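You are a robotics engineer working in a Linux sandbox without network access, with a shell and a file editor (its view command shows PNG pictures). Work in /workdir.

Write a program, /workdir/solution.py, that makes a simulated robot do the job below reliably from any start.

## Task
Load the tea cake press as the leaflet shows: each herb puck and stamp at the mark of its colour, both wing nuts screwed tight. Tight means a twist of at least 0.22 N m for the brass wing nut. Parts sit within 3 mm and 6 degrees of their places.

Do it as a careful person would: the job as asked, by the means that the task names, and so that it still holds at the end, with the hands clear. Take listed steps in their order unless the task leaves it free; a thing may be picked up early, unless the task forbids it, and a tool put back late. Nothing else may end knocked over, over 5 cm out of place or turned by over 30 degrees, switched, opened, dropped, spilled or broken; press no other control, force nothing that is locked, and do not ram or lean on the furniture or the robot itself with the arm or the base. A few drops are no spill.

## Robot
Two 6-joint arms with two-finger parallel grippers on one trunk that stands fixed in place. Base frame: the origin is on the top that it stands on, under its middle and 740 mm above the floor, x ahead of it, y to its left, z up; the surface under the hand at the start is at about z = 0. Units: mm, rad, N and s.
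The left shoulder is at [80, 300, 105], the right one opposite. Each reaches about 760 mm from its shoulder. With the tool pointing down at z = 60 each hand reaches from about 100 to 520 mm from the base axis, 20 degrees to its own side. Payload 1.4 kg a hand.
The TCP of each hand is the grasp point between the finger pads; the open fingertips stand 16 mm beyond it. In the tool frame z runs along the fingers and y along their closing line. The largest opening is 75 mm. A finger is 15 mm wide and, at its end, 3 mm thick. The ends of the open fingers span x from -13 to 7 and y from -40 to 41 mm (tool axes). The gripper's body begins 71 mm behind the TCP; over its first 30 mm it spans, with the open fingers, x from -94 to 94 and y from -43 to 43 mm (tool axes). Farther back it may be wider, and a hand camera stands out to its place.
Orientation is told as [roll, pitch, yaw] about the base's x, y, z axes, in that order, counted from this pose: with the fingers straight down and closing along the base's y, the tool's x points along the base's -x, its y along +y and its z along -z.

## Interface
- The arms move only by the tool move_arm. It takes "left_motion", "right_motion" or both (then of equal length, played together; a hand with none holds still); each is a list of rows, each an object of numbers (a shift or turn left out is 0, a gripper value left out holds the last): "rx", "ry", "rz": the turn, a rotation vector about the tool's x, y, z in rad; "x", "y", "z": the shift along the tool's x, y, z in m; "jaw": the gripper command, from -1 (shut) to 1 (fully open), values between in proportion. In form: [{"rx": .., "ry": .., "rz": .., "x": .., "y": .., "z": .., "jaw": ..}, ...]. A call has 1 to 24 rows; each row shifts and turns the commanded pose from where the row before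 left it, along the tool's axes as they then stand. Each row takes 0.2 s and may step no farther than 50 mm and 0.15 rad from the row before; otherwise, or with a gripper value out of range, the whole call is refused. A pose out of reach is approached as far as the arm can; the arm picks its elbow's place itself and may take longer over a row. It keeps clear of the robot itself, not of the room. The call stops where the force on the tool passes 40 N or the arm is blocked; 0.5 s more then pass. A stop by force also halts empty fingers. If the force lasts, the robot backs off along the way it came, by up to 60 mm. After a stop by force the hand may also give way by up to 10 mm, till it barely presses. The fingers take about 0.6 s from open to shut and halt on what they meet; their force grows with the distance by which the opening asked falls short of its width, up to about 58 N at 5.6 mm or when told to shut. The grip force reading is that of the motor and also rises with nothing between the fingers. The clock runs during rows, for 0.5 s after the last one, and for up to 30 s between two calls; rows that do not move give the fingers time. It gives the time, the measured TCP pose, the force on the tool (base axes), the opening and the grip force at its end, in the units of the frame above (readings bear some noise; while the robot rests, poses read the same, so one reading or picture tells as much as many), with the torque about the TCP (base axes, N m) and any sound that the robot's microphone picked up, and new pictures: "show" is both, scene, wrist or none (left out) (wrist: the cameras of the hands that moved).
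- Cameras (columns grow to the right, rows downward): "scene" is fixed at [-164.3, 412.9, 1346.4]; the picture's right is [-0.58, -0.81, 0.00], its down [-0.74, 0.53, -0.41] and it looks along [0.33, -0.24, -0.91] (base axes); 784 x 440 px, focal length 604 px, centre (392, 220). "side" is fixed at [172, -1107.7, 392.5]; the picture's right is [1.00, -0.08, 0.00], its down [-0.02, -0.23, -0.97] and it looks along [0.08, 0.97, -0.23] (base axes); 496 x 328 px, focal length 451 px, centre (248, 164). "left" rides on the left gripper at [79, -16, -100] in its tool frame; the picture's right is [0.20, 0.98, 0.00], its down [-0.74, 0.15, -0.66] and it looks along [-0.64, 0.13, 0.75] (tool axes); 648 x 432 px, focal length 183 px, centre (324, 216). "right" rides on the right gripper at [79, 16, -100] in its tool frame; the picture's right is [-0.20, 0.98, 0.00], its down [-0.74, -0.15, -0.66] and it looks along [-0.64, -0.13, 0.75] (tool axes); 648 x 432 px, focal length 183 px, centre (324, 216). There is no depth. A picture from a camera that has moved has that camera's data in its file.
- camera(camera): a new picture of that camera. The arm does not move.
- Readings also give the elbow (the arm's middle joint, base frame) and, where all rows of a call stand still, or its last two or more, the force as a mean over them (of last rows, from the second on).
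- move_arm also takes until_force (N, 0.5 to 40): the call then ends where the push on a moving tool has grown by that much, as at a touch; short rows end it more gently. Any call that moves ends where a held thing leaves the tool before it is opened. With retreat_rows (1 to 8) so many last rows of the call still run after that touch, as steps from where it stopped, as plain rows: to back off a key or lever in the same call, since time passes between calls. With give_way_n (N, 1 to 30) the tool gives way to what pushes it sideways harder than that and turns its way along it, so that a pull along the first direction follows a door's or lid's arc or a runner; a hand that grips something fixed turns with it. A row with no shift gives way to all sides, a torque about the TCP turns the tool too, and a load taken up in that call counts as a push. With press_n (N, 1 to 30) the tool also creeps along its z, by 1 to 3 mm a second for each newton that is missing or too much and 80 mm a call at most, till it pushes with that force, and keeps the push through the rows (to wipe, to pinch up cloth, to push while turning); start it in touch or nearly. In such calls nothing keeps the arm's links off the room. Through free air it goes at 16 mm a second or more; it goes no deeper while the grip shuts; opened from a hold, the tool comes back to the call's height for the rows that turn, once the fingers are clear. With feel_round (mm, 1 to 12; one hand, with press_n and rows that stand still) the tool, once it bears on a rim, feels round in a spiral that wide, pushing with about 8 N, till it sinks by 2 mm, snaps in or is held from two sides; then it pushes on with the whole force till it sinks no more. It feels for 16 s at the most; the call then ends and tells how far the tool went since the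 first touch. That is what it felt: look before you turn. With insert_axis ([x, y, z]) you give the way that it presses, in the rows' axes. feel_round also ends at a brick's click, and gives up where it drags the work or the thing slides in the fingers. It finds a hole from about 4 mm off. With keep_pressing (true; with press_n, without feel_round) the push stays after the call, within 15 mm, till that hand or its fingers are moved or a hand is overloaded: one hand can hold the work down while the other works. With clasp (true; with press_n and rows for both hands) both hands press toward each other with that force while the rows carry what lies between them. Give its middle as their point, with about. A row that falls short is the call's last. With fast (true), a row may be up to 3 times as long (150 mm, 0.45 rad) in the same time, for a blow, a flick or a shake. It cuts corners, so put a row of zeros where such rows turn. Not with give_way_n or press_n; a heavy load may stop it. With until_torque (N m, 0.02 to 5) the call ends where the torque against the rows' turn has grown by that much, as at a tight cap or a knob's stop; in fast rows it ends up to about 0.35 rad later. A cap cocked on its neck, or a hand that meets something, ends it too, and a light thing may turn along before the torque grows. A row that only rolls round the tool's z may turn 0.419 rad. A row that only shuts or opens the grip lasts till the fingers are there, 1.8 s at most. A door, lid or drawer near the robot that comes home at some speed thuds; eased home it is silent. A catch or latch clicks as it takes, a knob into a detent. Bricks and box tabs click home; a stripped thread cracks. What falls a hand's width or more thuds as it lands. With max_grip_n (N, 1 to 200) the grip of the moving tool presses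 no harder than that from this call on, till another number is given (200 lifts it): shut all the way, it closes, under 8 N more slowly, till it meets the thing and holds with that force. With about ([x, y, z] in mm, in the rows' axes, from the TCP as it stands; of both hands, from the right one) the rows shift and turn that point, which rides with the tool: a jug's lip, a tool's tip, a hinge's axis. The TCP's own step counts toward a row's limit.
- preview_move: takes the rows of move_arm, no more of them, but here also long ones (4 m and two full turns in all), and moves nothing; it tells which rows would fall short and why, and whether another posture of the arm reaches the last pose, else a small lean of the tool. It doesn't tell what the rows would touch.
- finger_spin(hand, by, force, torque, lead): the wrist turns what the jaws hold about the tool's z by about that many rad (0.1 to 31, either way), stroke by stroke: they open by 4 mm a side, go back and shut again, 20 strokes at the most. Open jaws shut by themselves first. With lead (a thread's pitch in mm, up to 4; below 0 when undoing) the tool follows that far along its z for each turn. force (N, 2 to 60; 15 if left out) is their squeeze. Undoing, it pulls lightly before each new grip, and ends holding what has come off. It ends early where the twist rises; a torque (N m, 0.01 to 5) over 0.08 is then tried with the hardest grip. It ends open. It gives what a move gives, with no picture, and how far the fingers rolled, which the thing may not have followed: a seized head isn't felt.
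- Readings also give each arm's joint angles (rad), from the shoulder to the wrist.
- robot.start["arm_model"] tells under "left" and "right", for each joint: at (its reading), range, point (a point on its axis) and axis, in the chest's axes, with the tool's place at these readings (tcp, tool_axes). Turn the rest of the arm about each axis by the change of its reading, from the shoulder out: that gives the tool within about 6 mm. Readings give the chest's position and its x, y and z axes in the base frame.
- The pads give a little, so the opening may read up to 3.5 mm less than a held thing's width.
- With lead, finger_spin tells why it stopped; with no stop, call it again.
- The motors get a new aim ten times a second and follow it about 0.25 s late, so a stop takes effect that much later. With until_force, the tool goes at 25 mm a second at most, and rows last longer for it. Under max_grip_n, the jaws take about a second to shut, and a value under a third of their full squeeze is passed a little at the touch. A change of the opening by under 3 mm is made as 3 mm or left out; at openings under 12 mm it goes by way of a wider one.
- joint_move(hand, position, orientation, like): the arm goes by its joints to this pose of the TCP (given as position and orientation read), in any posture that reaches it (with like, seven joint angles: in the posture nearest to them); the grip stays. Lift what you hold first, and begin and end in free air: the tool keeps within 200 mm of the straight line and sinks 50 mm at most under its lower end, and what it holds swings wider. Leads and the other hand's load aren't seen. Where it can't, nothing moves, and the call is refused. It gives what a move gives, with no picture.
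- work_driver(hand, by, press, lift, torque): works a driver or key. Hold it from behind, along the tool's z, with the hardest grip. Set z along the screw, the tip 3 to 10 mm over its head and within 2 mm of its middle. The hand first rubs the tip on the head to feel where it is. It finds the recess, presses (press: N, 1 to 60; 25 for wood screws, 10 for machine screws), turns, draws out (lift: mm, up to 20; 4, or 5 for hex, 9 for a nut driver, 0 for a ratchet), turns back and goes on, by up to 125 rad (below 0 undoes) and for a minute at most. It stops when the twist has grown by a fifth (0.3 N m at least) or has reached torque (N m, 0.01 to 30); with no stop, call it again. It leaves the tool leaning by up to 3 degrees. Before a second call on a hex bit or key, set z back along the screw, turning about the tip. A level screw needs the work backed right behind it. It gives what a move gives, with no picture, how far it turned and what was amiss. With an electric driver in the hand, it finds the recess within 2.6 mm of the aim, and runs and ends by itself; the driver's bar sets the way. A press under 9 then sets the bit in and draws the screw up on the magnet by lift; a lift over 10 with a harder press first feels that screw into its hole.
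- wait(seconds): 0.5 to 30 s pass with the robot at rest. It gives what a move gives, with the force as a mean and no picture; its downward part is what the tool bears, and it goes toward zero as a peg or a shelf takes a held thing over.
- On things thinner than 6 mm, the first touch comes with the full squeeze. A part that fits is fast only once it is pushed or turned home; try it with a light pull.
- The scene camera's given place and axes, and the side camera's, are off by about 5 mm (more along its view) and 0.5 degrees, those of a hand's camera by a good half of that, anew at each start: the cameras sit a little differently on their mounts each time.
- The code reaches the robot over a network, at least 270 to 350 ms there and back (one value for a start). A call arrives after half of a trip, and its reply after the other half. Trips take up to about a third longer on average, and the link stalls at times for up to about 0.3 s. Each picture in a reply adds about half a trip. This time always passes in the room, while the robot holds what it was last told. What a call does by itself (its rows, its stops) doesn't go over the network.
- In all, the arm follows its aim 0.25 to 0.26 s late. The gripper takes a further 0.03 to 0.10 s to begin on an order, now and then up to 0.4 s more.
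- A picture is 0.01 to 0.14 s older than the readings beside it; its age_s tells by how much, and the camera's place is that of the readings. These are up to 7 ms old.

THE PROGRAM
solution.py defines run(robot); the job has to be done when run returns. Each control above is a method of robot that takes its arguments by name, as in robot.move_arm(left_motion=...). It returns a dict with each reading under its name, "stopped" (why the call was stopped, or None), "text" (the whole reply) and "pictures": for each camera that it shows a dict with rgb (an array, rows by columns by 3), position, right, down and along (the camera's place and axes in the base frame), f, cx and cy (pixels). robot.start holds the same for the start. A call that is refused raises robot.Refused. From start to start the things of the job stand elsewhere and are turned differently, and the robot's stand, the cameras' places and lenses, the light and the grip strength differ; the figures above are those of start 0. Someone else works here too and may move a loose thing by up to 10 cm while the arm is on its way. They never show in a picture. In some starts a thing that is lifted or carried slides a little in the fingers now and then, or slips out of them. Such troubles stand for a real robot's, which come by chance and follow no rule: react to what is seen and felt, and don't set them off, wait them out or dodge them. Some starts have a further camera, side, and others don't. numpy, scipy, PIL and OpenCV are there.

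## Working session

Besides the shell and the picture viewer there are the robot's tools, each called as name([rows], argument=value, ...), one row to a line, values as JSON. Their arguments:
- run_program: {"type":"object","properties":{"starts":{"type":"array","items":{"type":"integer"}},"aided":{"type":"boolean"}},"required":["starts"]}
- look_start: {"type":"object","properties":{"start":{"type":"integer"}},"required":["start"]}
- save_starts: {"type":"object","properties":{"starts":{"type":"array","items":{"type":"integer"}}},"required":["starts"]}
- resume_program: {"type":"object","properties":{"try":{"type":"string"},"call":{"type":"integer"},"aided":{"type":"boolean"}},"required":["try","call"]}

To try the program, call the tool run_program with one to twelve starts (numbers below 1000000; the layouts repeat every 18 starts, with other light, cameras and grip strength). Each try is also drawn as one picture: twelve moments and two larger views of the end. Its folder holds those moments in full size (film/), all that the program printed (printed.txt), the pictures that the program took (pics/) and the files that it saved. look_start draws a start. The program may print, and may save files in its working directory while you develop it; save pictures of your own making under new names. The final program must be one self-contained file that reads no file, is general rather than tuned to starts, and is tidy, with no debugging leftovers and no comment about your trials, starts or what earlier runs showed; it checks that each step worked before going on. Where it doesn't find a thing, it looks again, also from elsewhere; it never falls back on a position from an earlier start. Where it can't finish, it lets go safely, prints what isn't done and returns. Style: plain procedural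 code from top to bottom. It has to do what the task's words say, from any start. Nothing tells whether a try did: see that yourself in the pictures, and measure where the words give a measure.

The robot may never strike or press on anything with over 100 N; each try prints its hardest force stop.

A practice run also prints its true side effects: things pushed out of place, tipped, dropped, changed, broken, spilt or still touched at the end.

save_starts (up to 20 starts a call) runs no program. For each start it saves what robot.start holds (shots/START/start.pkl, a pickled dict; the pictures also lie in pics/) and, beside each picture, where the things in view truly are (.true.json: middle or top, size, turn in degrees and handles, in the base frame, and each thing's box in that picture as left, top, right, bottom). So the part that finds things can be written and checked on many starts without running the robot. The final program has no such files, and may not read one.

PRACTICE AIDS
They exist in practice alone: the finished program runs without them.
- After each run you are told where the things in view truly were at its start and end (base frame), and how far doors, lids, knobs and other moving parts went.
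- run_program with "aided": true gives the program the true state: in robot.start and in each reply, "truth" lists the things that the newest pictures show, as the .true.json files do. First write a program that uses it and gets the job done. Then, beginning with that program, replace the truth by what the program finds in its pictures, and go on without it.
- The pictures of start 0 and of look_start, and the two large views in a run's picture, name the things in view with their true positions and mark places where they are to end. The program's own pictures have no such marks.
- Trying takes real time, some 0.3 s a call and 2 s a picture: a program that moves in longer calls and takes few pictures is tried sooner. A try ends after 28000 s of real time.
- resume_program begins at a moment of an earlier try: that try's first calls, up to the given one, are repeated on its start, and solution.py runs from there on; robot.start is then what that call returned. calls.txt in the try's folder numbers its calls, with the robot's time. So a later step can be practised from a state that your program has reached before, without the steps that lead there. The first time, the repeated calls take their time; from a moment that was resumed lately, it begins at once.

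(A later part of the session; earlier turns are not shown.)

```bash
cd /workdir && cat src/e_move.py src/f_survey.py
```

```text
# ---------------------------------------------------------------- moving

HIGH, LOW = 170.0, 105.0
HAND_CAMERA = slab(45, 45, -165, -78, 65)
ROBOT = np.vstack([circle(radius, z, 24, x, y)
                   for x, y, radius, top in ((0, 0, 65, 330), (60, 300, 55, 150), (60, -300, 55, 150))
                   for z in range(0, top, 25)])


def obstacles(job, but=None):
    """Points on everything that stands in the work area, but for one part."""
    things = [thing for thing in job.parts + job.landmarks
              if thing.place is not None and thing is not but and not in_hand(job, thing)]
    return np.vstack([apply(thing.place, SHAPES[thing.kind].hull) for thing in things] + [np.zeros((0, 3))])


def distance_to(solids, places, points):
    """For each pose of the solids, about how far they stay from the points."""
    nearest = np.full(len(places), 60.0)
    for i, place in enumerate(places):
        local = apply(inv(place), points[np.abs(points[:, :2] - place[:2, 3]).max(axis=1) < 170])
        for body in solids:
            nearest[i] = (local @ body.planes[:, :3].T + body.planes[:, 3]).max(axis=1).min(initial=nearest[i])
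    return nearest


def clearance(tools, points, gap, travel=0):
    return distance_to(gripper_solids(round(gap), travel) + [HAND_CAMERA], tools, points)


def landmark_points(job):
    return np.vstack([apply(each.place, SHAPES[each.kind].hull) for each in known_landmarks(job)])


def front_edge(job):
    """The leaflet stands behind the bed and the boards; this is the x up to which the table is free."""
    return landmark_points(job)[:, 0].max()


def trespass(job, tools, gap):
    """How far the hand reaches below the floor under it, and past the plane in which the leaflet may lean."""
    corners = np.vstack([body.vertices for body in gripper_solids(round(gap)) + [HAND_CAMERA]])
    points = corners @ tools[:, :3, :3].transpose(0, 2, 1) + tools[:, None, :3, 3]
    floors = floor_under(job, points.reshape(-1, 3)).reshape(len(tools), -1)
    beyond = points[..., 0] - 0.3 * points[..., 2] - front_edge(job) - 20
    return (floors - points[..., 2]).max(axis=1), beyond.max(axis=1)


def leaned(job, arm, tools):
    """Joint readings for the poses, each leaned outward about the pads as little as it takes to be in reach."""
    tools = np.array(tools).reshape(-1, 4, 4)
    for _ in range(25):
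        angles, room = angles_for(job, arm, tools)
        if room.min() > arm.margin:
            return angles
        for i in np.flatnonzero(room <= arm.margin):
            direction, pads = bearing(arm, tools[i]), pose(apply(tools[i], (0, 0, PAD)))
            lean = min(arm.margin + 0.007 - room[i], 0.04) * np.array([np.sin(direction), -np.cos(direction), 0])
            tools[i] = pads @ pose(rotation=lean) @ inv(pads) @ tools[i]
    raise Mishap(f"the {arm.hand} arm cannot reach there")


def rows_through(arm, waypoints, stride, swing=0.14):
    """Rows that take the arm from where it is through joint readings."""
    path = [arm.angles]
    for end in waypoints:
        samples = forward(arm, np.linspace(path[-1], end, 7))[0]
        steps = np.array([to_step(inv(a) @ b) for a, b in zip(samples, samples[1:])])
        count = int(6 * max(norm(steps[:, :3], axis=1).max() / stride, norm(steps[:, 3:], axis=1).max() / swing)) + 1
        path += list(np.linspace(path[-1], end, count + 1)[1:])
    tools = [arm.read, *forward(arm, np.array(path[1:]))[0]]
    steps = [to_step(inv(a) @ b) / (1000, 1000, 1000, 1, 1, 1) for a, b in zip(tools, tools[1:])]
    return [dict(zip(("x", "y", "z", "rx", "ry", "rz"), step.tolist())) for step in steps]


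def back_into_range(job, arm):
    """An arm follows no rows while a joint is past the end of its range; lift the hand out of that by the joints."""
    arm.margin = min(arm.margin + 0.02, 0.055)
    if ((arm.angles < arm.limits[:, 0]) | (arm.angles > arm.limits[:, 1])).any():
        if arm.part is None:
            loosen(job, arm)
        goal = forward(arm, leaned(job, arm, lifted(tool_of(job, arm), 20)))[0][0] @ FINGERS_DOWN
        orientation = np.array([np.arctan2(goal[2, 1], goal[2, 2]), -np.arcsin(goal[2, 0]), heading(goal)])
        note(job, job.robot.joint_move(hand=arm.hand, position=goal[:3, 3].tolist(), orientation=orientation.tolist()))


def loosen(job, arm):
    """Open the fingers a little if they squeeze something."""
    if job.reply[arm.hand + "_grasp_force"] > 3:
        note(job, job.robot.move_arm(**{arm.hand + "_motion": [jaw(arm.gap + 12)]}))


def lose(job, arm):
    part, arm.part = arm.part, None
    x, y = (tool_of(job, arm) @ arm.grip)[:2, 3]
    part.place = upright(x, y, BOARD_TOP, heading(tool_of(job, arm)))
    forget(part)
    raise Mishap(f"the {part.kind} slipped out of the fingers")


def play(job, arm, rows, picture=False, **options):
    """Send rows to an arm. Tells why the arm stopped early, if it did."""
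    rows = rows + [{}] * picture
    while rows:
        batch, rows = rows[:24], rows[24:]
        show = "wrist" if picture and not rows else "none"
        note(job, job.robot.move_arm(**{arm.hand + "_motion": batch}, show=show, **options))
        stopped = job.reply["stopped"] or ("out of reach" if "out of reach" in job.reply["text"] else None)
        if arm.part is not None and ("left the tool" in (stopped or "") or arm.gap < max(arm.width - 7, 1)):
            lose(job, arm)
        if stopped == "out of reach":
            back_into_range(job, arm)
        if stopped:
            return stopped
    return None


def jaw(gap):
    return dict(jaw=float(np.clip(2 * gap / FULL_GAP - 1, -1, 1)))


def line(a, b, spacing=30.0):
    """Poses along the straight way from a to b."""
    step = to_step(inv(a) @ b)
    count = int(max(norm(step[:3]) / spacing, norm(step[3:]) / 0.25)) + 1
    return np.array([a @ from_step(step * (i + 1) / count) for i in range(count)])


def move(job, arm, goal, picture=False, stride=40.0, **options):
    """Go straight to a true pose."""
    rows = rows_through(arm, leaned(job, arm, line(tool_of(job, arm), goal)), stride)
    return play(job, arm, rows, picture, **options)


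def climb(arm, tool, height):
    """Poses from this one up to a height. Close to its foot, an arm gets up there only farther out."""
    offset, rise = tool[:2, 3] - arm.foot[:2, 3], max(height - tool[2, 3], 0)
    ups = np.linspace(0, rise, int(rise / 30) + 2)
    outs = (ups > 0) * np.maximum((60 + 70 * ramp(tool[2, 3] + ups, 90, HIGH)) / norm(offset) - 1, 0)
    return [pose((*out * offset, up)) @ tool for out, up in zip(outs, ups)]


def crossing(job, arm, start, end, height):
    """Joint readings that swing the hand from over one pose to over another."""
    ends = leaned(job, arm, [climb(arm, tool, height)[-1] for tool in (start, end)])
    tools = tools_at(job, arm, np.linspace(*ends, int(np.abs(ends[1] - ends[0]).max() / 0.2) + 2))
    tools[:, 2, 3] = np.linspace(tools[0, 2, 3], tools[-1, 2, 3], len(tools))
    return leaned(job, arm, tools)


def travel(job, arm, goal, picture=False, gap=None):
    """Rise, swing over at the lowest height that clears everything, and come down to a true pose."""
    make_way(job, arm, goal)
    start, points = tool_of(job, arm), np.vstack([obstacles(job), ROBOT])
    for height in np.linspace(LOW, HIGH, 4) if job.bed.sighted else [HIGH]:
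        over = crossing(job, arm, start, goal, height)
        tools = tools_at(job, arm, np.vstack([np.linspace(a, b, 4) for a, b in zip(over, over[1:])]))
        room = clearance(tools, points, max(arm.gap, gap or 0)).min()
        if arm.part is not None:
            room = min(room, distance_to(SHAPES[arm.part.kind].solids, tools @ arm.grip, points).min())
        if room > 16:
            break
    rise, fall = leaned(job, arm, climb(arm, start, height)[1:]), leaned(job, arm, climb(arm, goal, height)[-2::-1])
    rows = rows_through(arm, np.vstack([rise, over[1:], fall]), 32 if arm.part else 45)
    if gap is not None:
        rows[len(rise) - 1].update(jaw(gap))
    stopped = play(job, arm, rows, picture)
    if stopped:
        raise Mishap(f"the {arm.hand} arm was stopped on its way ({stopped})")


def allowed(job, arm, tool):
    """Whether the robot lets the hand come down to a pose and a little aside of it; near its own body it may not."""
    if apart(tool, arm.foot) > 260 and norm(tool[:2, 3]) > 220:
        return True
    try:
        down = leaned(job, arm, climb(arm, tool, HIGH)[-2::-1] + [pose(shift) @ tool for shift in circle(3, 0, 4)])
        over = crossing(job, arm, tool_of(job, arm), tool, HIGH)[::-2][::-1]
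        rows = rows_through(arm, np.vstack([over, down]), 1000, 3)
        verdict = job.robot.preview_move(**{arm.hand + "_motion": rows})["text"]
        return "fall short" not in verdict or "meet the other arm" in verdict
    except (Mishap, job.robot.Refused):
        return False


def facing(arm, x, y, z, twist=0.0):
    """The pose with the fingers down at a point, turned away from the arm's foot."""
    return upright(x, y, z, bearing(arm, pose((x, y, z))) + twist) @ FINGERS_DOWN


def park(job, arm):
    goal = facing(arm, 190, 1.55 * arm.foot[1, 3], HIGH)
    if apart(tool_of(job, arm), goal) > 30:
        travel(job, arm, goal)


def make_way(job, arm, goal):
    """Take the other hand aside if this one is going near it."""
    other = other_arm(job, arm)
    if np.sign(arm.foot[1, 3]) * (goal[1, 3] - tool_of(job, other)[1, 3]) < 280:
        park(job, other)


# ---------------------------------------------------------------- the survey

def nearest_arm(job, place):
    return min(job.arms, key=lambda arm: apart(arm.foot, place))


def look_from(job, arm, x, y, twist=0.0):
    """Look down on a point of the table from as high as the hand gets."""
    offset = np.array([x, y]) - arm.foot[:2, 3]
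    spot = arm.foot[:2, 3] + offset * np.clip(norm(offset), 175, 340) / norm(offset)
    travel(job, arm, facing(arm, *spot, HIGH, twist), picture=True, gap=FULL_GAP)
    return observe(job, arm)


def find_landmarks(job):
    """Find the bed and the boards in the scene picture; move the arms if they are in the way."""
    discover_landmarks(job, make_view(job.reply["pictures"]["scene"]))
    for reach, swing in ((175, 0.0), (200, 1.1), (200, -0.5)):
        if all(landmark.place is not None for landmark in job.landmarks):
            return
        for arm in job.arms:
            spot = arm.foot[:2, 3] + reach * np.array([np.cos(swing), np.sin(swing) * np.sign(arm.foot[1, 3])])
            discover_landmarks(job, look_from(job, arm, *spot))
        discover_landmarks(job, make_view(job.robot.camera(camera="scene")["pictures"]["scene"]))
    if job.bed.place is None:
        raise Stuck("the press bed was not found")


def survey(job):
    for arm in job.arms:
        learn_mount(job, arm, hand_view(job, arm))
    find_landmarks(job)
    for landmark in job.landmarks[::-1]:
        if landmark.place is not None:
            arm = nearest_arm(job, landmark.place)
            view = look_from(job, arm, *landmark.place[:2, 3])
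            learn_mount(job, arm, view)
            discover(job, view)


def search(job, parts):
    """Look from one place after another till one of these parts is found."""
    spots = [(part.place[0, 3] + dx, part.place[1, 3] + dy) for part in parts if part.place is not None
             for dx, dy in ((-30, 0), (-60, 70), (-60, -70))]
    spots += [(board.place[0, 3] - 50, board.place[1, 3] + dy) for dy in (70, -70)
              for board in job.landmarks[1:] if board.place is not None]
    spots += [(x, y) for x in (170, 320) for y in range(-420, 600, 125)]
    for x, y in spots:
        if not all(part.lost for part in parts):
            return
        discover(job, look_from(job, nearest_arm(job, pose((x, y, 0))), x, y))
    if all(part.lost for part in parts):
        raise Stuck(f"the {parts[0].role} was not found")
```

```bash
cd /workdir && cat src/g_grasp.py src/h_insert.py
```

```text
# ---------------------------------------------------------------- picking up

PITCHES = (0.0, -0.12, -0.24, -0.36, 0.12, 0.24, 0.36)
STEEPEST = 0.62
ALL_ROUND = np.radians(np.arange(0, 360, 10))


def grasp(kind, pitch):
    """The tool's pose in the frame of a part that it holds. The beam is held so that one hole shows in the picture."""
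    pads = (-14 if kind == "beam" else 0, 0, TIP_HEIGHT[kind] + TIP - PAD)
    return pose(pads, (0, pitch, 0)) @ FINGERS_DOWN @ pose((0, 0, -PAD))


def turned(place, yaws, hold):
    return np.array([place @ upright(0, 0, 0, yaw) @ hold for yaw in yaws])


def place_turns(part):
    return (0.0, np.pi) if part.kind == "beam" else ALL_ROUND


def drawbacks(job, arm, tools, part, margin, rise):
    """What speaks against each pose of a hand that is open by a margin round a part
    and has to rise this far from there without leaning. A pose that has failed before counts as worse."""
    angles, room = angles_for(job, arm, tools)
    room = np.minimum(room, angles_for(job, arm, lifted(tools, rise))[1])
    fine = (room > 0.04) & (apart(tools[0], other_arm(job, arm).foot) > 200)
    costs, gap = np.full(len(tools), np.inf), GRIP_WIDTH[part.kind] + margin
    if fine.any():
        space = clearance(tools[fine], obstacles(job, part), gap, margin)
        below, beyond = trespass(job, tools[fine], gap)
        costs[fine] = (2 * ramp(room[fine], 0.25, 0.04) ** 2 + 0.3 * np.abs(angles[fine, 5])
                       + 4 * ramp(space, 12, 0) ** 2 + 3 * np.maximum(1.5 - space, 0)
                       + 3 * np.maximum(below + 1, 0) + 0.1 * np.maximum(beyond, 0))
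    for failed in part.tried:
        costs += 4 * (np.abs((tools - failed)[:, :3] / (0.3, 0.3, 0.3, 8)).max(axis=(1, 2)) < 1)
    return costs


def best_turn(job, arm, place, rise):
    """The handiest turn in which to put the held part at a pose."""
    yaws = place_turns(arm.part)
    tools = turned(place, yaws, inv(arm.grip))
    costs = drawbacks(job, arm, tools, arm.part, 7, rise)
    for i in np.argsort(costs):
        if np.isfinite(costs[i]) and allowed(job, arm, tools[i]):
            return yaws[i]
    return yaws[costs.argmin()]


def holds(kind, rough):
    """Where the pads may lie on a part: (shift from the usual place, the part's width there, cost).
    A rough hold, higher up or on a nut's wing, is good enough to move the part to a better spot."""
    heights = (0,) if kind == "puck" or not rough else (0, 4.5) if kind == "nut" else (0, 4.5, 9)
    wings = (-18, 18) if kind == "nut" and rough else ()
    return [((0, 0, z), GRIP_WIDTH[kind], 0.5 * z) for z in heights] + [((x, 0, 10), WING_WIDTH, 2.0) for x in wings]


def pick_options(job, arm, part, place, goal, rise, rough=False):
    """The ways to pick a part up at a place that also suit the pose where it is to go, the cheapest first."""
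    yaws, options = ALL_ROUND if part.kind in ROUND else (0.0, np.pi), []
    for pitch in PITCHES + (0.5,) * rough:
        usual = grasp(part.kind, pitch)
        at_goal = drawbacks(job, arm, turned(goal, place_turns(part), usual), part, 7, rise).min()
        if not np.isfinite(at_goal):
            continue
        for margin, (shift, width, price) in product((18, 9), holds(part.kind, rough)):
            tools = turned(levelled(place), yaws, pose(shift) @ usual)
            costs = drawbacks(job, arm, tools, part, margin, 25) + at_goal + 3 * abs(pitch) + 0.05 * (18 - margin)
            options += [SimpleNamespace(cost=cost + price, arm=arm, tool=tool, gap=GRIP_WIDTH[part.kind] + margin,
                                        width=width, way=(pitch, yaw, shift[0]))
                        for cost, tool, yaw in zip(costs, tools, yaws) if cost < 40]
    return sorted(options, key=lambda option: option.cost)


def first_allowed(job, options):
    """The first of these ways to pick a part up that the robot allows."""
    refused = set()
    for option in options:
        if (option.arm.hand, option.way) not in refused and allowed(job, option.arm, option.tool):
            return option
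        refused.add((option.arm.hand, option.way))
    return SimpleNamespace(cost=np.inf)


def settle(job, arm, goal, tolerance):
    """Go to a pose, and go again while the readings say that friction left the hand short of it."""
    for _ in range(4):
        stopped = move(job, arm, goal, stride=15)
        if stopped or norm((inv(goal) @ tool_of(job, arm))[:3, 3]) < tolerance:
            return stopped
    return None


def take_hold(job, arm, part, width):
    """Enter a part as held where it has this width: the pads have centred and squared it."""
    grip = inv(tool_of(job, arm)) @ part.place
    arm.part, arm.grip = part, pose((grip[0, 3], 0, grip[2, 3]), (0, np.arctan2(grip[0, 2], grip[2, 2]), 0))
    arm.first_grip, arm.width = arm.grip, width


def sight_held(job, arm, view):
    """Refit the part in the hand, which may have slid since it was gripped."""
    part, tool = arm.part, tool_of(job, arm)
    fit = fit_thing(view, part.kind, part.colour, tool @ arm.first_grip, (1.0, 0.4, 0.8, 0.008, 0.015, 0.015), part)
    trace("held", part.kind, fit.match, fit.paint, fit.visible, fit.step)
    if fit.match < 0.5 and fit.visible > 0.4:
        spread = (3.0, 0.4, 3.0, 0.008, 0.08, 0.2 if part.kind == "nut" else 0.015)
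        slid = fit_thing(view, part.kind, part.colour, tool @ arm.first_grip, spread, part)
        trace("slid", part.kind, slid.match, slid.step)
        if slid.match > max(fit.match + 0.15, 0.35):
            fit, arm.first_grip = slid, inv(tool) @ slid.place
    if fit.match > 0.22 and fit.visible > 0.4:
        part.place, arm.grip = fit.place, inv(tool) @ fit.place


def pick(job, part, option):
    """Pick a part up, looking again on the way down."""
    arm, tool, kind, planned = option.arm, option.tool, part.kind, levelled(part.place)
    part.tried.append(tool)
    for look, go in enumerate([partial(travel, gap=option.gap)] + [move] * 4):
        to_top = max(planned[2, 3] + HEIGHT[kind] + TIP - tool[2, 3], 0)
        go(job, arm, lifted(tool, to_top + (4 if look else 24)), picture=True)
        observe(job, arm)
        shift = apart(part.place, planned)
        if part.lost or part.kind != kind or shift > 12:
            raise Mishap(f"the {part.role} is not where or how it was")
        change = pose(part.place[:3, 3] - planned[:3, 3]) if kind in ROUND else levelled(part.place) @ inv(planned)
        tool, planned = change @ tool, levelled(part.place)
        if look and shift < 3.5:
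            break
    settle(job, arm, tool, 1.2)
    if norm((inv(tool) @ tool_of(job, arm))[:3, 3]) > 4:
        raise Mishap(f"the hand did not get down round the {part.role}")
    play(job, arm, [jaw(0)], max_grip_n=SQUEEZE[part.kind])
    trace("gripped", part.kind, arm.gap, to_step(inv(tool) @ tool_of(job, arm)))
    if not max(option.width - 5, 1) < arm.gap < option.width + 3:
        play(job, arm, [jaw(option.gap)])
        forget(part)
        raise Mishap(f"the fingers missed the {part.role}")
    part.rest, part.tried, part.turned, part.starts = levelled(part.place), [], 0.0, []
    take_hold(job, arm, part, option.width)
    move(job, arm, lifted(tool_of(job, arm), 20), stride=12)


def let_go(job, arm, margin=7.0):
    part, arm.part = arm.part, None
    part.place = tool_of(job, arm) @ arm.grip
    play(job, arm, [jaw(GRIP_WIDTH[part.kind] + margin)])


def look_at_work(job, arm):
    """Take in the newest picture while a part is in the hand."""
    view = observe(job, arm)
    if arm.part.kind == arm.part.role:
        sight_held(job, arm, view)
    return view


def free_spots(job, part, arms):
    """Level, open places in the work area that these arms all reach, the best for a part first."""
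    grid = np.array([(x, y, 0) for x in range(110, 420, 12) for y in range(-480, 600, 12)], float)
    reaches = np.array([norm(grid - arm.foot[:3, 3], axis=1) for arm in arms])
    grid, reaches = grid[reaches.max(axis=0) < 430], reaches[:, reaches.max(axis=0) < 430]
    floors = np.array([floor_under(job, grid + offset) for offset in circle(RADIUS[part.kind] + 14, 0, 12)])
    points = np.vstack([obstacles(job, part), ROBOT])
    area = ConvexHull(np.vstack([landmark_points(job), ROBOT])[:, :2]).equations
    berth = 50 * ramp(points[:, 2], 50, 110)
    room = np.array([(norm(points[:, :2] - spot[:2], axis=1) - berth).min() for spot in grid])
    scores = (np.minimum(room, 60) + 25 * (floors[0] == BOARD_TOP) - 0.03 * norm(grid - part.place[:3, 3], axis=1)
              - 0.3 * np.maximum(reaches.max(axis=0) - 340, 0) - 0.5 * np.maximum(200 - reaches.min(axis=0), 0)
              - 0.5 * np.maximum(grid[:, 0] + 70 - front_edge(job), 0))
    level = (np.ptp(floors, axis=0) == 0) & (floors[0] < BED_TOP) & (room > RADIUS[part.kind] + 12)
    level &= (grid[:, :2] @ area[:, :2].T + area[:, 2]).max(axis=1) < 0
    return [upright(*grid[i, :2], floors[0, i]) for i in np.argsort(-scores) if level[i]]


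def set_down(job, arm, spot):
    """Stand the held part on a free spot."""
    part = arm.part
    spot = spot @ upright(0, 0, 0, best_turn(job, arm, spot, 25))
    travel(job, arm, lifted(spot, 12) @ inv(arm.grip), picture=True)
    look_at_work(job, arm)
    move(job, arm, lifted(spot, -2) @ inv(arm.grip), stride=6, until_force=12)
    let_go(job, arm, 12)
    part.place = upright(*part.place[:2, 3], spot[2, 3], heading(part.place))
    move(job, arm, lifted(tool_of(job, arm), 30), stride=20)


def stand_up(job, part):
    """Grip a fallen part with the hand leaning toward its top, and put it down with the hand leaning the other way."""
    options, width = [], GRIP_WIDTH[part.kind]
    either_way = part.role in ("ring", "puck", "collar") or "180" in part.kind
    for arm, flip, pitch, margin in product(job.arms, (0, np.pi), PITCHES + (0.5, STEEPEST), (18, 9)):
        tool, lean = levelled(part.place) @ upright(0, 0, 0, flip) @ grasp(part.kind, pitch), pitch * np.cos(flip)
        righting = -lean + STEEPEST * (1 if either_way and lean < 0 else -1)
        cost = drawbacks(job, arm, tool[None], part, margin, 25)[0] - 8 * abs(righting) + 0.05 * (18 - margin)
        options.append(SimpleNamespace(cost=cost, arm=arm, tool=tool, gap=width + margin, width=width,
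                                       way=(pitch, flip), tilt=pose(rotation=(0, righting, 0))))
    option = first_allowed(job, sorted((each for each in options if each.cost < 30), key=lambda each: each.cost))
    trace("stand up", part.kind, option.cost, getattr(option, "way", None))
    if not np.isfinite(option.cost):
        raise Stuck(f"the {part.role} has fallen over where it cannot be gripped")
    pick(job, part, option)
    arm, lowest = option.arm, min(apply(option.tilt, body.vertices)[:, 2].min() for body in SHAPES[part.kind].solids)
    arm.grip = arm.grip @ upright(0, 0, 0, option.way[1]) @ inv(lifted(option.tilt, -lowest))
    spots = free_spots(job, part, [arm])[:60:5] + [part.rest]
    costs = [drawbacks(job, arm, turned(spot, ALL_ROUND, inv(arm.grip)), part, 12, 25).min() for spot in spots]
    set_down(job, arm, spots[np.argmin(costs + 0.25 * np.arange(len(spots)))])
    forget(part)


def fetch(job, part, goal, rise):
    """Get a part into a hand that reaches its goal; if it lies awkwardly, stand it on a better spot first."""
    giver, worker = nearest_arm(job, part.place), nearest_arm(job, goal)

    def best_pick(place):
        options = [option for arm in ([worker] if part.kind == "nut" else job.arms)
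                   for option in pick_options(job, arm, part, place, goal, rise)]
        return first_allowed(job, sorted(options, key=lambda option: option.cost + 2 * (option.arm is not worker)))

    option = best_pick(part.place)
    trace("plans", option.cost)
    for spot in free_spots(job, part, [giver, worker])[:12:3] if option.cost > 7 and part.kind != "beam" else ():
        if best_pick(spot).cost < option.cost - 1:
            first = first_allowed(job, pick_options(job, giver, part, part.place, spot, 25, rough=True))
            trace("relay", spot[:3, 3], first.cost)
            if first.cost < option.cost - 1:
                pick(job, part, first)
                set_down(job, giver, spot)
                option = best_pick(part.place)
            break
    if not np.isfinite(option.cost):
        raise Stuck(f"the {part.kind} lies where it cannot be gripped")
    pick(job, part, option)
    return option.arm


# ---------------------------------------------------------------- putting a part in its place

FOOT = dict(ring=18.0, puck=24.0, stamp=40.0, beam=78.0, collar=92.0, nut=106.0)
MOUTH = dict(ring=24.0, puck=52.0, stamp=52.0, beam=POST_TOP, collar=POST_TOP, nut=POST_TOP)
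RELEASE = dict(FOOT, puck=44.5, nut=114.5)
NUDGES = ((0, 0), (0, 0), (1.4, 0), (0, 1.4), (-1.4, 0), (0, -1.4), (0, 0))


def goal_of(job, kind, index):
    """Where a part belongs."""
    x = POSTS_X[index] if kind in ("collar", "nut") else 0.0 if kind == "beam" else SEATS_X[index]
    goal = job.bed.place @ pose((x, 0, FOOT[kind]))
    if kind in ("puck", "stamp"):
        goal[:2, 3] = job.seated["ring", index].place[:2, 3]
    return goal


def drop_off(job, kind, index):
    """Where a part is let go, and how far above that its way in begins."""
    place = lifted(goal_of(job, kind, index), RELEASE[kind] - FOOT[kind] + 6 * (kind == "puck"))
    return place, MOUTH[kind] - RELEASE[kind] + 8


def read_marks(job, view):
    """Add what this view shows of the colours of the bed's three marks."""
    for seat in range(3):
        seen = apply(inv(view.camera) @ job.bed.place, mark_points(seat))
        seen = seen[in_sight(view, seen, job.bed)]
        if len(seen):
            job.marks[seat] += [colour_match(sample(view.rgb, project(view, seen)), colour).sum() for colour in COLOURS]


def mark_colour(job, seat):
    return COLOURS[max(permutations(range(3)), key=lambda order: job.marks[range(3), order].sum())[seat]]


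def held_at(job, arm, index, yaw, height):
    """The tool's pose that holds its part over its place, with the part's foot at this height."""
    kind = arm.part.kind
    return lifted(goal_of(job, kind, index) @ upright(0, 0, 0, yaw), height - FOOT[kind]) @ inv(arm.grip)


def aside_of(arm, tool):
    """A pose beside this one from which the camera sees past the held beam to the bed and its posts."""
    x, y, _ = tool[:3, :3] @ (25, -35 * np.sign(arm.camera[1, 3]), 0)
    return pose((x, y, 2)) @ tool


def off_place(job, arm, index, yaw, offset):
    """Look at the held part. Gives how far its farthest end is aside of its place plus an offset,
    and the height of its foot."""
    view, kind = look_at_work(job, arm), arm.part.kind
    if kind in ("puck", "stamp") and shown(view, job.seated["ring", index]) > 0.3:
        sight_part(job, view, job.seated["ring", index])
    ends = np.array([(x, 0, 0) for x in (POSTS_X if kind == "beam" else [0])])
    misses = apply(arm.part.place, ends) - apply(goal_of(job, kind, index) @ upright(0, 0, 0, yaw), ends)
    trace("ERR", to_step(inv(goal_of(job, kind, index) @ upright(0, 0, 0, yaw)) @ arm.part.place))
    return norm((misses - offset)[:, :2], axis=1).max(), FOOT[kind] + misses[:, 2].mean()


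def went_in(kind, heights, bias):
    """Whether the last of these heights of a part's foot means that it is in. A nut sinks only 3.5 mm
    onto its post, hardly more than a height is known; in doubt, it is in if it sinks no deeper wherever it is tried."""
    if heights[-1] - bias < RELEASE[kind] + min(0.45 * (MOUTH[kind] - RELEASE[kind]), 6):
        return True
    return kind == "nut" and len(heights) > 2 and np.ptp(heights) < 1.2 and heights[-1] < MOUTH[kind] - 0.2


def insert(job, arm, index):
    """Line the held part up over its place and slide it down till it is home. Where it comes to rest
    on the mouth instead, its height shows by how much the camera misjudges it along its line of sight."""
    part, kind = arm.part, arm.part.kind
    yaw, heights, bias = best_turn(job, arm, *drop_off(job, kind, index)), [], np.zeros(3)
    over = held_at(job, arm, index, yaw, MOUTH[kind] + 14)
    travel(job, arm, aside_of(arm, over) if kind == "beam" else over, picture=True)
    off_place(job, arm, index, yaw, bias)
    hover = MOUTH[kind] + (6 if kind == "beam" else 4)
    for nudge in NUDGES:
        offset = bias + (*nudge, 0)
        for _ in range(3):
            move(job, arm, pose(offset) @ held_at(job, arm, index, yaw, hover), picture=True)
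            if off_place(job, arm, index, yaw, offset)[0] < 0.8:
                break
        if job.bed.missed:
            raise Mishap("the press bed is not where it was")
        home = pose(offset) @ held_at(job, arm, index, yaw, RELEASE[kind] - 2)
        move(job, arm, home, picture=True, stride=8, until_force=20 if heights and kind != "puck" else 12)
        aside, height = off_place(job, arm, index, yaw, bias)
        trace("inserted", aside, height - RELEASE[kind], bias)
        heights.append(height)
        if aside < 4.5 and went_in(kind, heights, bias[2]):
            return
        if abs(max(heights) - MOUTH[kind]) < 6:
            sight = (tool_of(job, arm) @ mount_of(job, arm) - part.place)[:3, 3]
            bias = sight / sight[2] * (0.6, 0.6, 1) * (max(heights) - MOUTH[kind])
    raise Mishap(f"the {kind} did not go in")


def sits_right(job, view, part, index):
    """Whether the view shows a part in its place; if it does, the part is entered as seated."""
    goal = goal_of(job, part.kind, index)
    if part.kind == "nut":
        goal[2, 3] = part.place[2, 3] if FOOT["collar"] < part.place[2, 3] < RELEASE["nut"] else RELEASE["nut"]
    if part.kind == "puck":
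        top = apply(goal, field(13, 13, HEIGHT["puck"], 3))
        sight = view.camera[:3, 3] - top
        at_mouth = top + sight * ((MOUTH["puck"] - top[:, 2]) / sight[:, 2])[:, None]
        top = top[(norm(at_mouth[:, :2] - goal[:2, 3], axis=1) < 16) & (norm(top[:, :2] - goal[:2, 3], axis=1) < 15)]
        seen = apply(inv(view.camera), top)
        seen = seen[in_sight(view, seen, job.seated["ring", index])]
        match = colour_match(sample(view.rgb, project(view, seen)), part.colour).mean() if len(seen) > 3 else 0.0
        trace("sits", part.kind, match, len(seen))
        right = match > 0.35
    else:
        yaws, yaw_spread = (NUT_TURNS, 0.1) if part.kind == "nut" else (None, 0.004)
        fit = fit_thing(view, part.kind, part.colour, goal, (1, 1, 1.5, 0.015, 0.006, yaw_spread), part, yaws)
        trace("sits", part.kind, fit.match, fit.visible, fit.step)
        right = fit.match > 0.3 and norm(fit.step[:3]) < 3.5
        if part.kind == "ring":
            goal = goal @ pose((*fit.step[:2] * min(1.6 / norm(fit.step[:2]), 1), 0))
        if part.kind == "nut":
            goal = levelled(fit.place)
    if right:
        part.place, part.lost, part.seated, job.seated[part.kind, index] = goal, False, True, part
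    return right


def seen_in_place(job, arm, part, index):
    """Look at a part's place from one side after another till it shows there."""
    return any(sits_right(job, look_from(job, arm, *goal_of(job, part.kind, index)[:2, 3], twist), part, index)
               for twist in (-0.8, 0.8))


def release(job, arm, index):
    """Let go, lift the hand and make sure that the part sits in its place."""
    part = arm.part
    let_go(job, arm)
    forget(part)
    move(job, arm, lifted(tool_of(job, arm), max(MOUTH[part.kind] + 34 - tool_of(job, arm)[2, 3], 32)), picture=True)
    if not (sits_right(job, observe(job, arm), part, index) or seen_in_place(job, arm, part, index)):
        raise Mishap(f"the {part.kind} does not sit in its place")


def load(job, kind, index):
    """Fetch a part and put it in its place, unless it has slipped into that place already."""
    colour = mark_colour(job, index) if kind in ("puck", "stamp") else None
    parts = [part for part in job.parts if (part.role, part.colour) == (kind, colour) and not part.seated]
    goal = goal_of(job, kind, index)
    for part in parts:
        if part.lost and part.place is not None and apart(part.place, goal) < 30 \
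                and seen_in_place(job, nearest_arm(job, goal), part, index):
            return
    for _ in range(6):
        search(job, parts)
        part = next(part for part in parts if not part.lost)
        if part.kind == kind:
            break
        stand_up(job, part)
    else:
        raise Mishap(f"the {kind} does not stay upright")
    arm = fetch(job, part, *drop_off(job, kind, index))
    insert(job, arm, index)
    if kind == "nut":
        start_nut(job, arm, index)
    else:
        release(job, arm, index)
```

```bash
cd /workdir && cat src/i_nuts.py src/j_run.py; cat devrun.py dev.py x_sits.py
```

```text
# ---------------------------------------------------------------- the wing nuts

THREAD_PITCH = 1.5
NUT_HOLD = grasp("nut", -0.24)
NUT_GAP = 60.0
STROKE_END = -np.pi / 2
CAUGHT, SNUG = 3.5, 8.8
TIGHT = 0.45


def depth_of(nut):
    """How far a nut has gone down its thread. Its turns tell that better than the pictures do,
    unless these show beyond doubt that it has turned idly."""
    idle = np.median(nut.starts[-3:]) - np.median(nut.starts[:3]) - 2.2 if nut.starts else 0.0
    return THREAD_PITCH * nut.turned / (2 * np.pi) - max(idle, 0.0)


def spun(job, arm, nut, tool, angle, lead=0.0, swing=0.14):
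    """Rows that swing the hand from a pose about a nut's axis; a positive angle is clockwise from above."""
    axis = upright(*nut.place[:3, 3])
    angles = np.linspace(0, angle, int(abs(angle) / (0.93 * swing)) + 2)[1:]
    tools = [axis @ upright(0, 0, -lead * each / (2 * np.pi), -each) @ inv(axis) @ tool for each in angles]
    return rows_through(arm, leaned(job, arm, tools), 45, swing)


def twist_of(arm, tool):
    """How far the hand is turned, anticlockwise from above, from facing away from the arm's foot."""
    return wrap(heading(tool) + np.pi - bearing(arm, tool))


def room_to_turn(job, arm):
    return twist_of(arm, tool_of(job, arm)) - STROKE_END


def turn_nut(job, arm, nut, angle, swing=0.14, **options):
    """Turn the gripped nut. Tells whether the twist stopped it."""
    before = twist_of(arm, tool_of(job, arm))
    play(job, arm, spun(job, arm, nut, tool_of(job, arm), angle, THREAD_PITCH, swing), **options)
    turned = before - twist_of(arm, tool_of(job, arm))
    nut.place = nut.place @ upright(0, 0, -THREAD_PITCH * turned / (2 * np.pi), -turned)
    nut.turned += turned
    return bool(job.reply["stopped"])


def nut_hold(arm, nut):
    """The tool's pose for the one of the two grips on a nut's hub that allows the longer stroke."""
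    ahead = (heading(nut.place) - bearing(arm, nut.place) - STROKE_END - 0.3) % np.pi + STROKE_END + 0.3
    return upright(*nut.place[:3, 3], bearing(arm, nut.place) + ahead) @ NUT_HOLD


def unseat(job, nut):
    job.seated, nut.seated = {place: part for place, part in job.seated.items() if part is not nut}, False


def lose_nut(job, nut):
    unseat(job, nut)
    forget(nut)
    raise Mishap("the nut is not on its post")


def sight_nut(job, arm, nut):
    """Find the turn of a nut on its post in the newest picture, and the height from which it seems to have started.
    One that is well down its thread is there even if it shows badly."""
    view, fits = observe(job, arm), []
    for yaws in (None, NUT_TURNS):
        fits.append(fit_thing(view, "nut", None, nut.place, (1.5, 1.5, 1.2, 0.004, 0.004, 0.1), nut, yaws))
        trace("nut", fits[-1].match, fits[-1].step, (inv(job.bed.place) @ fits[-1].place)[:3, 3], nut.turned / np.pi, depth_of(nut))
        if fits[-1].match > 0.35:
            break
    fit = max(fits, key=lambda fit: fit.match + 0.05 * (fit is fits[0]))
    if fit.match > 0.17:
        nut.place = levelled(fit.place)
        nut.starts.append(nut.place[2, 3] + THREAD_PITCH * nut.turned / (2 * np.pi))
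    elif depth_of(nut) < CAUGHT:
        lose_nut(job, nut)


def swing_back(job, arm, nut):
    """Let go of the nut and swing back round it to the next grip."""
    play(job, arm, [jaw(NUT_GAP)])
    for _ in range(3):
        tool = upright(*nut.place[:3, 3], heading(tool_of(job, arm)) + np.pi) @ NUT_HOLD
        angle = twist_of(arm, tool) - twist_of(arm, nut_hold(arm, nut))
        if not play(job, arm, spun(job, arm, nut, tool, angle, swing=0.4), picture=True, fast=True):
            return sight_nut(job, arm, nut)
    raise Mishap("the hand could not swing back round the nut")


def reach_nut(job, arm, nut):
    """Bring the open fingers round a nut on its post."""
    travel(job, arm, lifted(nut_hold(arm, nut), 22), picture=True, gap=NUT_GAP)
    sight_nut(job, arm, nut)
    travel(job, arm, nut_hold(arm, nut), picture=True)
    sight_nut(job, arm, nut)


def grip_nut(job, arm, nut, force):
    """Shut the fingers on a nut's hub."""
    if abs(twist_of(arm, tool_of(job, arm)) - twist_of(arm, nut_hold(arm, nut))) > 1:
        swing_back(job, arm, nut)
    settle(job, arm, nut_hold(arm, nut), 1.5)
    play(job, arm, [jaw(0)], max_grip_n=force)
    if arm.gap < 12 and depth_of(nut) < CAUGHT:
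        lose_nut(job, nut)
    if abs(arm.gap - GRIP_WIDTH["nut"] + 1.5) > 3:
        raise Mishap("the fingers missed the hub of the nut")


def start_nut(job, arm, index):
    """Press the held nut lightly on its post and turn it onto the thread."""
    nut = arm.part
    move(job, arm, lifted(tool_of(job, arm), -1.5))
    nut.place = levelled(tool_of(job, arm) @ arm.grip)
    arm.part, nut.seated, job.seated["nut", index] = None, True, nut
    turn_nut(job, arm, nut, np.clip(room_to_turn(job, arm) + 0.3, 0.02, 0.7), until_torque=0.25)
    swing_back(job, arm, nut)


def hand_at_nut(job, index):
    """Gives the nearest arm, with its open fingers round the nut on this post, and the nut."""
    if ("nut", index) not in job.seated:
        load(job, "nut", index)
    nut = job.seated["nut", index]
    arm = nearest_arm(job, nut.place)
    if norm(apply(tool_of(job, arm), (0, 0, PAD)) - apply(nut.place, (0, 0, 9))) > 8:
        reach_nut(job, arm, nut)
    return arm, nut


def take_off(job, arm, nut):
    """Lift a gripped nut that does not go down off its post, unless a light pull shows that its thread holds."""
    tool = tool_of(job, arm)
    take_hold(job, arm, nut, GRIP_WIDTH["nut"])
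    if not move(job, arm, lifted(tool, 12), stride=4, until_force=12):
        unseat(job, nut)
        raise Mishap("the nut has not caught its thread")
    arm.part = None
    move(job, arm, tool)


def run_down(job, index):
    """Screw a nut down till it is just short of its collar: any farther, it would lever the beam up."""
    arm, nut = hand_at_nut(job, index)
    stiff_strokes = 0
    for stroke in range(26):
        if depth_of(nut) > SNUG - 0.1 - 0.5 * min(stiff_strokes, 5):
            return
        grip_nut(job, arm, nut, 25)
        if stroke == 10 and depth_of(nut) < CAUGHT + 1:
            take_off(job, arm, nut)
        if depth_of(nut) < 2:
            move(job, arm, lifted(tool_of(job, arm), -1.5))
        angle = min(room_to_turn(job, arm), 2 * np.pi * (SNUG - depth_of(nut)) / THREAD_PITCH)
        stiff = turn_nut(job, arm, nut, angle, 0.29, until_torque=0.15, fast=True)
        stiff_strokes = stiff_strokes + 1 if stiff else 0
        swing_back(job, arm, nut)
    raise Mishap("the nut does not go down its thread")


def tighten(job, index, torque):
    """Turn a nut till the wrist reads this twist. The reading includes the joint's friction."""
    arm, nut = hand_at_nut(job, index)
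    for _ in range(10):
        grip_nut(job, arm, nut, 58)
        twist = 0.0
        if turn_nut(job, arm, nut, room_to_turn(job, arm), 0.1, until_torque=0.21):
            while twist < torque and room_to_turn(job, arm) > -0.25:
                turn_nut(job, arm, nut, 0.06)
                twist = job.reply[arm.hand + "_moment"][2]
                trace("M", twist, nut.turned / np.pi)
        swing_back(job, arm, nut)
        if twist >= torque:
            return
    raise Mishap("the nut does not get tight")


# ---------------------------------------------------------------- the job

def clear_hands(job):
    """Stand aside what a hand holds, and open and lift the hands."""
    for arm in job.arms:
        if arm.part is not None:
            spots = [arm.part.rest] if arm.part.kind == "beam" else free_spots(job, arm.part, [arm])
            if not spots:
                raise Stuck(f"there is no room to set the {arm.part.role} down")
            set_down(job, arm, spots[0])
        elif tool_of(job, arm)[2, 3] < HIGH - 10:
            loosen(job, arm)
            move(job, arm, climb(arm, tool_of(job, arm), min(tool_of(job, arm)[2, 3] + 60, HIGH))[-1])


def recover(job):
    """Get ready to begin a step anew."""
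    clear_hands(job)
    for landmark in job.landmarks:
        if landmark.missed and landmark.place is not None:
            look_from(job, nearest_arm(job, landmark.place), *landmark.place[:2, 3])
        if landmark.missed and landmark.place is not None:
            discover_landmarks(job, make_view(job.robot.camera(camera="scene")["pictures"]["scene"]))
            look_from(job, nearest_arm(job, landmark.place), *landmark.place[:2, 3])


def persist(job, step, *arguments):
    """Do a step, beginning anew after each mishap."""
    for arm in job.arms:
        arm.margin = REACH_MARGIN
    for attempt in range(7):
        try:
            if attempt:
                recover(job)
            return step(job, *arguments)
        except (Mishap, job.robot.Refused, np.linalg.LinAlgError) as mishap:
            print(f"Mishap at {job.reply['clock']:.0f} s: {mishap}.")
            trace("MISHAP", mishap)
    raise Stuck("the same step went wrong seven times")


def list_steps():
    """The leaflet's steps: (what is done, the function, its arguments)."""
    steps = [("finding the parts", survey, ())]
    for kind, count in (("ring", 3), ("puck", 3), ("stamp", 3), ("beam", 1), ("collar", 2)):
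        steps += [(f"placing {kind} {index + 1}", load, (kind, index)) for index in range(count)]
    steps += [(f"screwing on nut {index + 1}", run_down, (index,)) for index in range(2)]
    steps += [(f"tightening nut {index + 1} to {torque} N m", tighten, (index, torque))
              for index, torque in ((1, 0.25), (0, TIGHT), (1, TIGHT), (0, TIGHT))]
    return steps


def do_job(job):
    steps = list_steps()
    try:
        while steps:
            trace("STEP", steps[0][0], job.reply["clock"])
            persist(job, steps[0][1], *steps[0][2])
            steps.pop(0)
        print("The press is loaded and both wing nuts are tight.")
    except Stuck as reason:
        print(f"Stopped: {reason}. Not done: {', '.join(name for name, _, _ in steps)}.")
    try:
        persist(job, clear_hands)
        for arm in job.arms:
            persist(job, park, arm)
    except Stuck as reason:
        print(f"The hands could not be taken aside: {reason}.")


def run(robot):
    do_job(make_job(robot))
import sys,os,pickle,time,traceback,copy,cv2,numpy as np
sys.path.insert(0,'/workdir')
import sol,dev
class Proxy:
    def __init__(s,robot,n0=0):
        s.r=robot; s.start=robot.start; s.Refused=robot.Refused; s.n=n0; s.log=[]; s.t=open('trace.txt','w'); s.pics=0; s.job=None; s.bed=None; s.t0=time.time(); s.keep(robot.start,'start',{})
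    def keep(s,r,name,k):
        r=dict(r); r['pictures']={c:dict(p,rgb=cv2.imencode('.png',p['rgb'])[1]) for c,p in r.get('pictures',{}).items()}; r['call']=(s.n,name,k); s.pics+=len(r['pictures'])
        if s.job is not None: r['job']=s.freeze()
        s.log.append(r)
    def freeze(s):
        j=copy.copy(s.job); j.robot=None; j.reply={k:v for k,v in j.reply.items() if k!='pictures'}; return pickle.dumps(j)
    def trace(s,*w): s.t.write('%d '%s.n+' '.join(map(dev.fmt,w))+'\n'); s.t.flush()
    def __getattr__(s,name):
        f=getattr(s.r,name)
        def call(**k):
            r=f(**k); s.n+=1; s.keep(r,name,k)
            h='left' if 'left_motion' in k else 'right' if 'right_motion' in k else k.get('hand')
            if h and h+'_position' in r:
                s.trace('>',name,h,len(k.get(h+'_motion',[])),{a:b for a,b in k.items() if a not in(h+'_motion','show','hand')} or '',np.array(r[h+'_position']),'F',np.array(r[h+'_wrist_force']),'Mz',r[h+'_moment'][2],'gap',r[h+'_finger_gap'],r[h+'_grasp_force'],r['stopped'] or '',*[l for l in r['text'].split('\n') if 'reach' in l or 'ound' in l or 'eard' in l])
            if r.get('truth') and s.job is not None and h and h+'_position' in r: s.truth(r,h)
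            return r
        return call
    def truth(s,r,h):
        T=[dev.tt(t)+(t,) for t in r['truth']]
        for t in T:
            if t[0]=='bed': s.bed=t[2]
        p=sol.pose(r[h+'_position'])
        for k,c,pl,t in T:
            if k in sol.HEIGHT and sol.apart(pl,p)<28 and abs(t['centre'][2]-p[2,3])<50 and getattr(s,'bed',None) is not None:
                q=(np.linalg.inv(s.bed)@pl)[:3,3]
                if abs(q[0])<130 and abs(q[1])<50: s.trace('TRUTH',k,q,'tilt',t['tilt'],'yaw',t['yaw'])
def main(robot,body):
    res=open('/workdir/resume.txt').read().split() if robot.start['clock']>0 else None
    p=Proxy(robot,int(res[1]) if res else 0); sol.trace=p.trace
    if res:
        L=pickle.load(open(f'/workdir/runs/{res[0]}/log.pkl','rb'))
        job=pickle.loads([r for r in L if r['call'][0]==p.n+1][0]['job']); job.robot=p; job.reply=robot.start; del L
    else: job=sol.make_job(p)
    p.job=job
    try: body(job)
    except Exception: traceback.print_exc(limit=-3,file=sys.stdout)
    finally:
        p.log.append(dict(call=(p.n+1,'end',{}),job=p.freeze(),pictures={}))
        pickle.dump(p.log,open('log.pkl','wb')); print('calls',p.n,'pics',p.pics,'real %.0f s'%(time.time()-p.t0),'cpu %.0f'%time.process_time(),'clock',job.reply.get('clock'))
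import pickle,cv2,numpy as np
np.set_printoptions(precision=2,suppress=True,linewidth=170)
def loadlog(p):
    L=pickle.load(open(p,'rb'))
    for r in L:
        for q in r.get('pictures',{}).values():
            if q['rgb'].ndim<3: q['rgb']=cv2.imdecode(q['rgb'],1)
    return L
def fmt(w):
    if isinstance(w,(float,np.floating)): return '%.2f'%w
    if isinstance(w,np.ndarray):
        if w.shape==(6,): return '['+' '.join('%.1f'%x for x in w[:3])+' | '+' '.join('%.1f'%np.degrees(x) for x in w[3:])+']'
        return '['+' '.join('%.1f'%x for x in w.ravel())+']'
    return str(w)
def show(*w): print(' '.join(map(fmt,w)))
COL=dict(hawthorn='red',chrysanthemum='yellow',mint='green',red='red',yellow='yellow',green='green')
def tt(t):
    import sol
    k=t['name'].split()[-1]
    return k,COL.get(t['name'].split()[0]) if k in('puck','stamp') else None,sol.upright(*t['centre'][:2],max(0,t['foot_top_z'][0]),np.radians(t['yaw']))
def overlay(job,view,rgb,z=2):
    import sol
    im=cv2.resize(rgb[:,:,::-1],None,fx=z,fy=z,interpolation=cv2.INTER_CUBIC)
    for t in job.parts+job.landmarks:
        if t.place is None: continue
        pl=np.linalg.inv(view.camera)@t.place
        P=sol.outline(t.kind,np.linalg.inv(pl)[:3,3])[0]
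        if not len(P): continue
        P=sol.apply(pl,P); P=P[sol.in_sight(view,P,t)]
        for u in (sol.project(view,P)+.5)*z-.5: cv2.circle(im,(int(u[0]*16),int(u[1]*16)),12,(255,0,255),-1,cv2.LINE_AA,4)
    return im
import sys
sys.path.insert(0,'/workdir')
import devrun,sol
from sol import *
def probe(job,kind,index,truth):
    goal=goal_of(job,kind,index); arm=nearest_arm(job,goal)
    for twist in (-0.8,0.8):
        try: look_from(job,arm,*goal[:2,3],twist); sol.trace('PROBE',kind,index,truth,arm.hand)
        except Mishap as m: print('probe',m)
def body(job):
    persist(job,survey)
    for kind, count in (("ring", 3), ("puck", 3), ("stamp", 3), ("beam", 1), ("collar", 2)):
        for index in range(count):
            probe(job,kind,index,0)
            persist(job,load,kind,index)
            probe(job,kind,index,1)
    for index in range(2):
        probe(job,'nut',index,0)
        persist(job,load,'nut',index)
        persist(job,clear_hands)
        probe(job,'nut',index,1)
def run(robot): devrun.main(robot,body)
```

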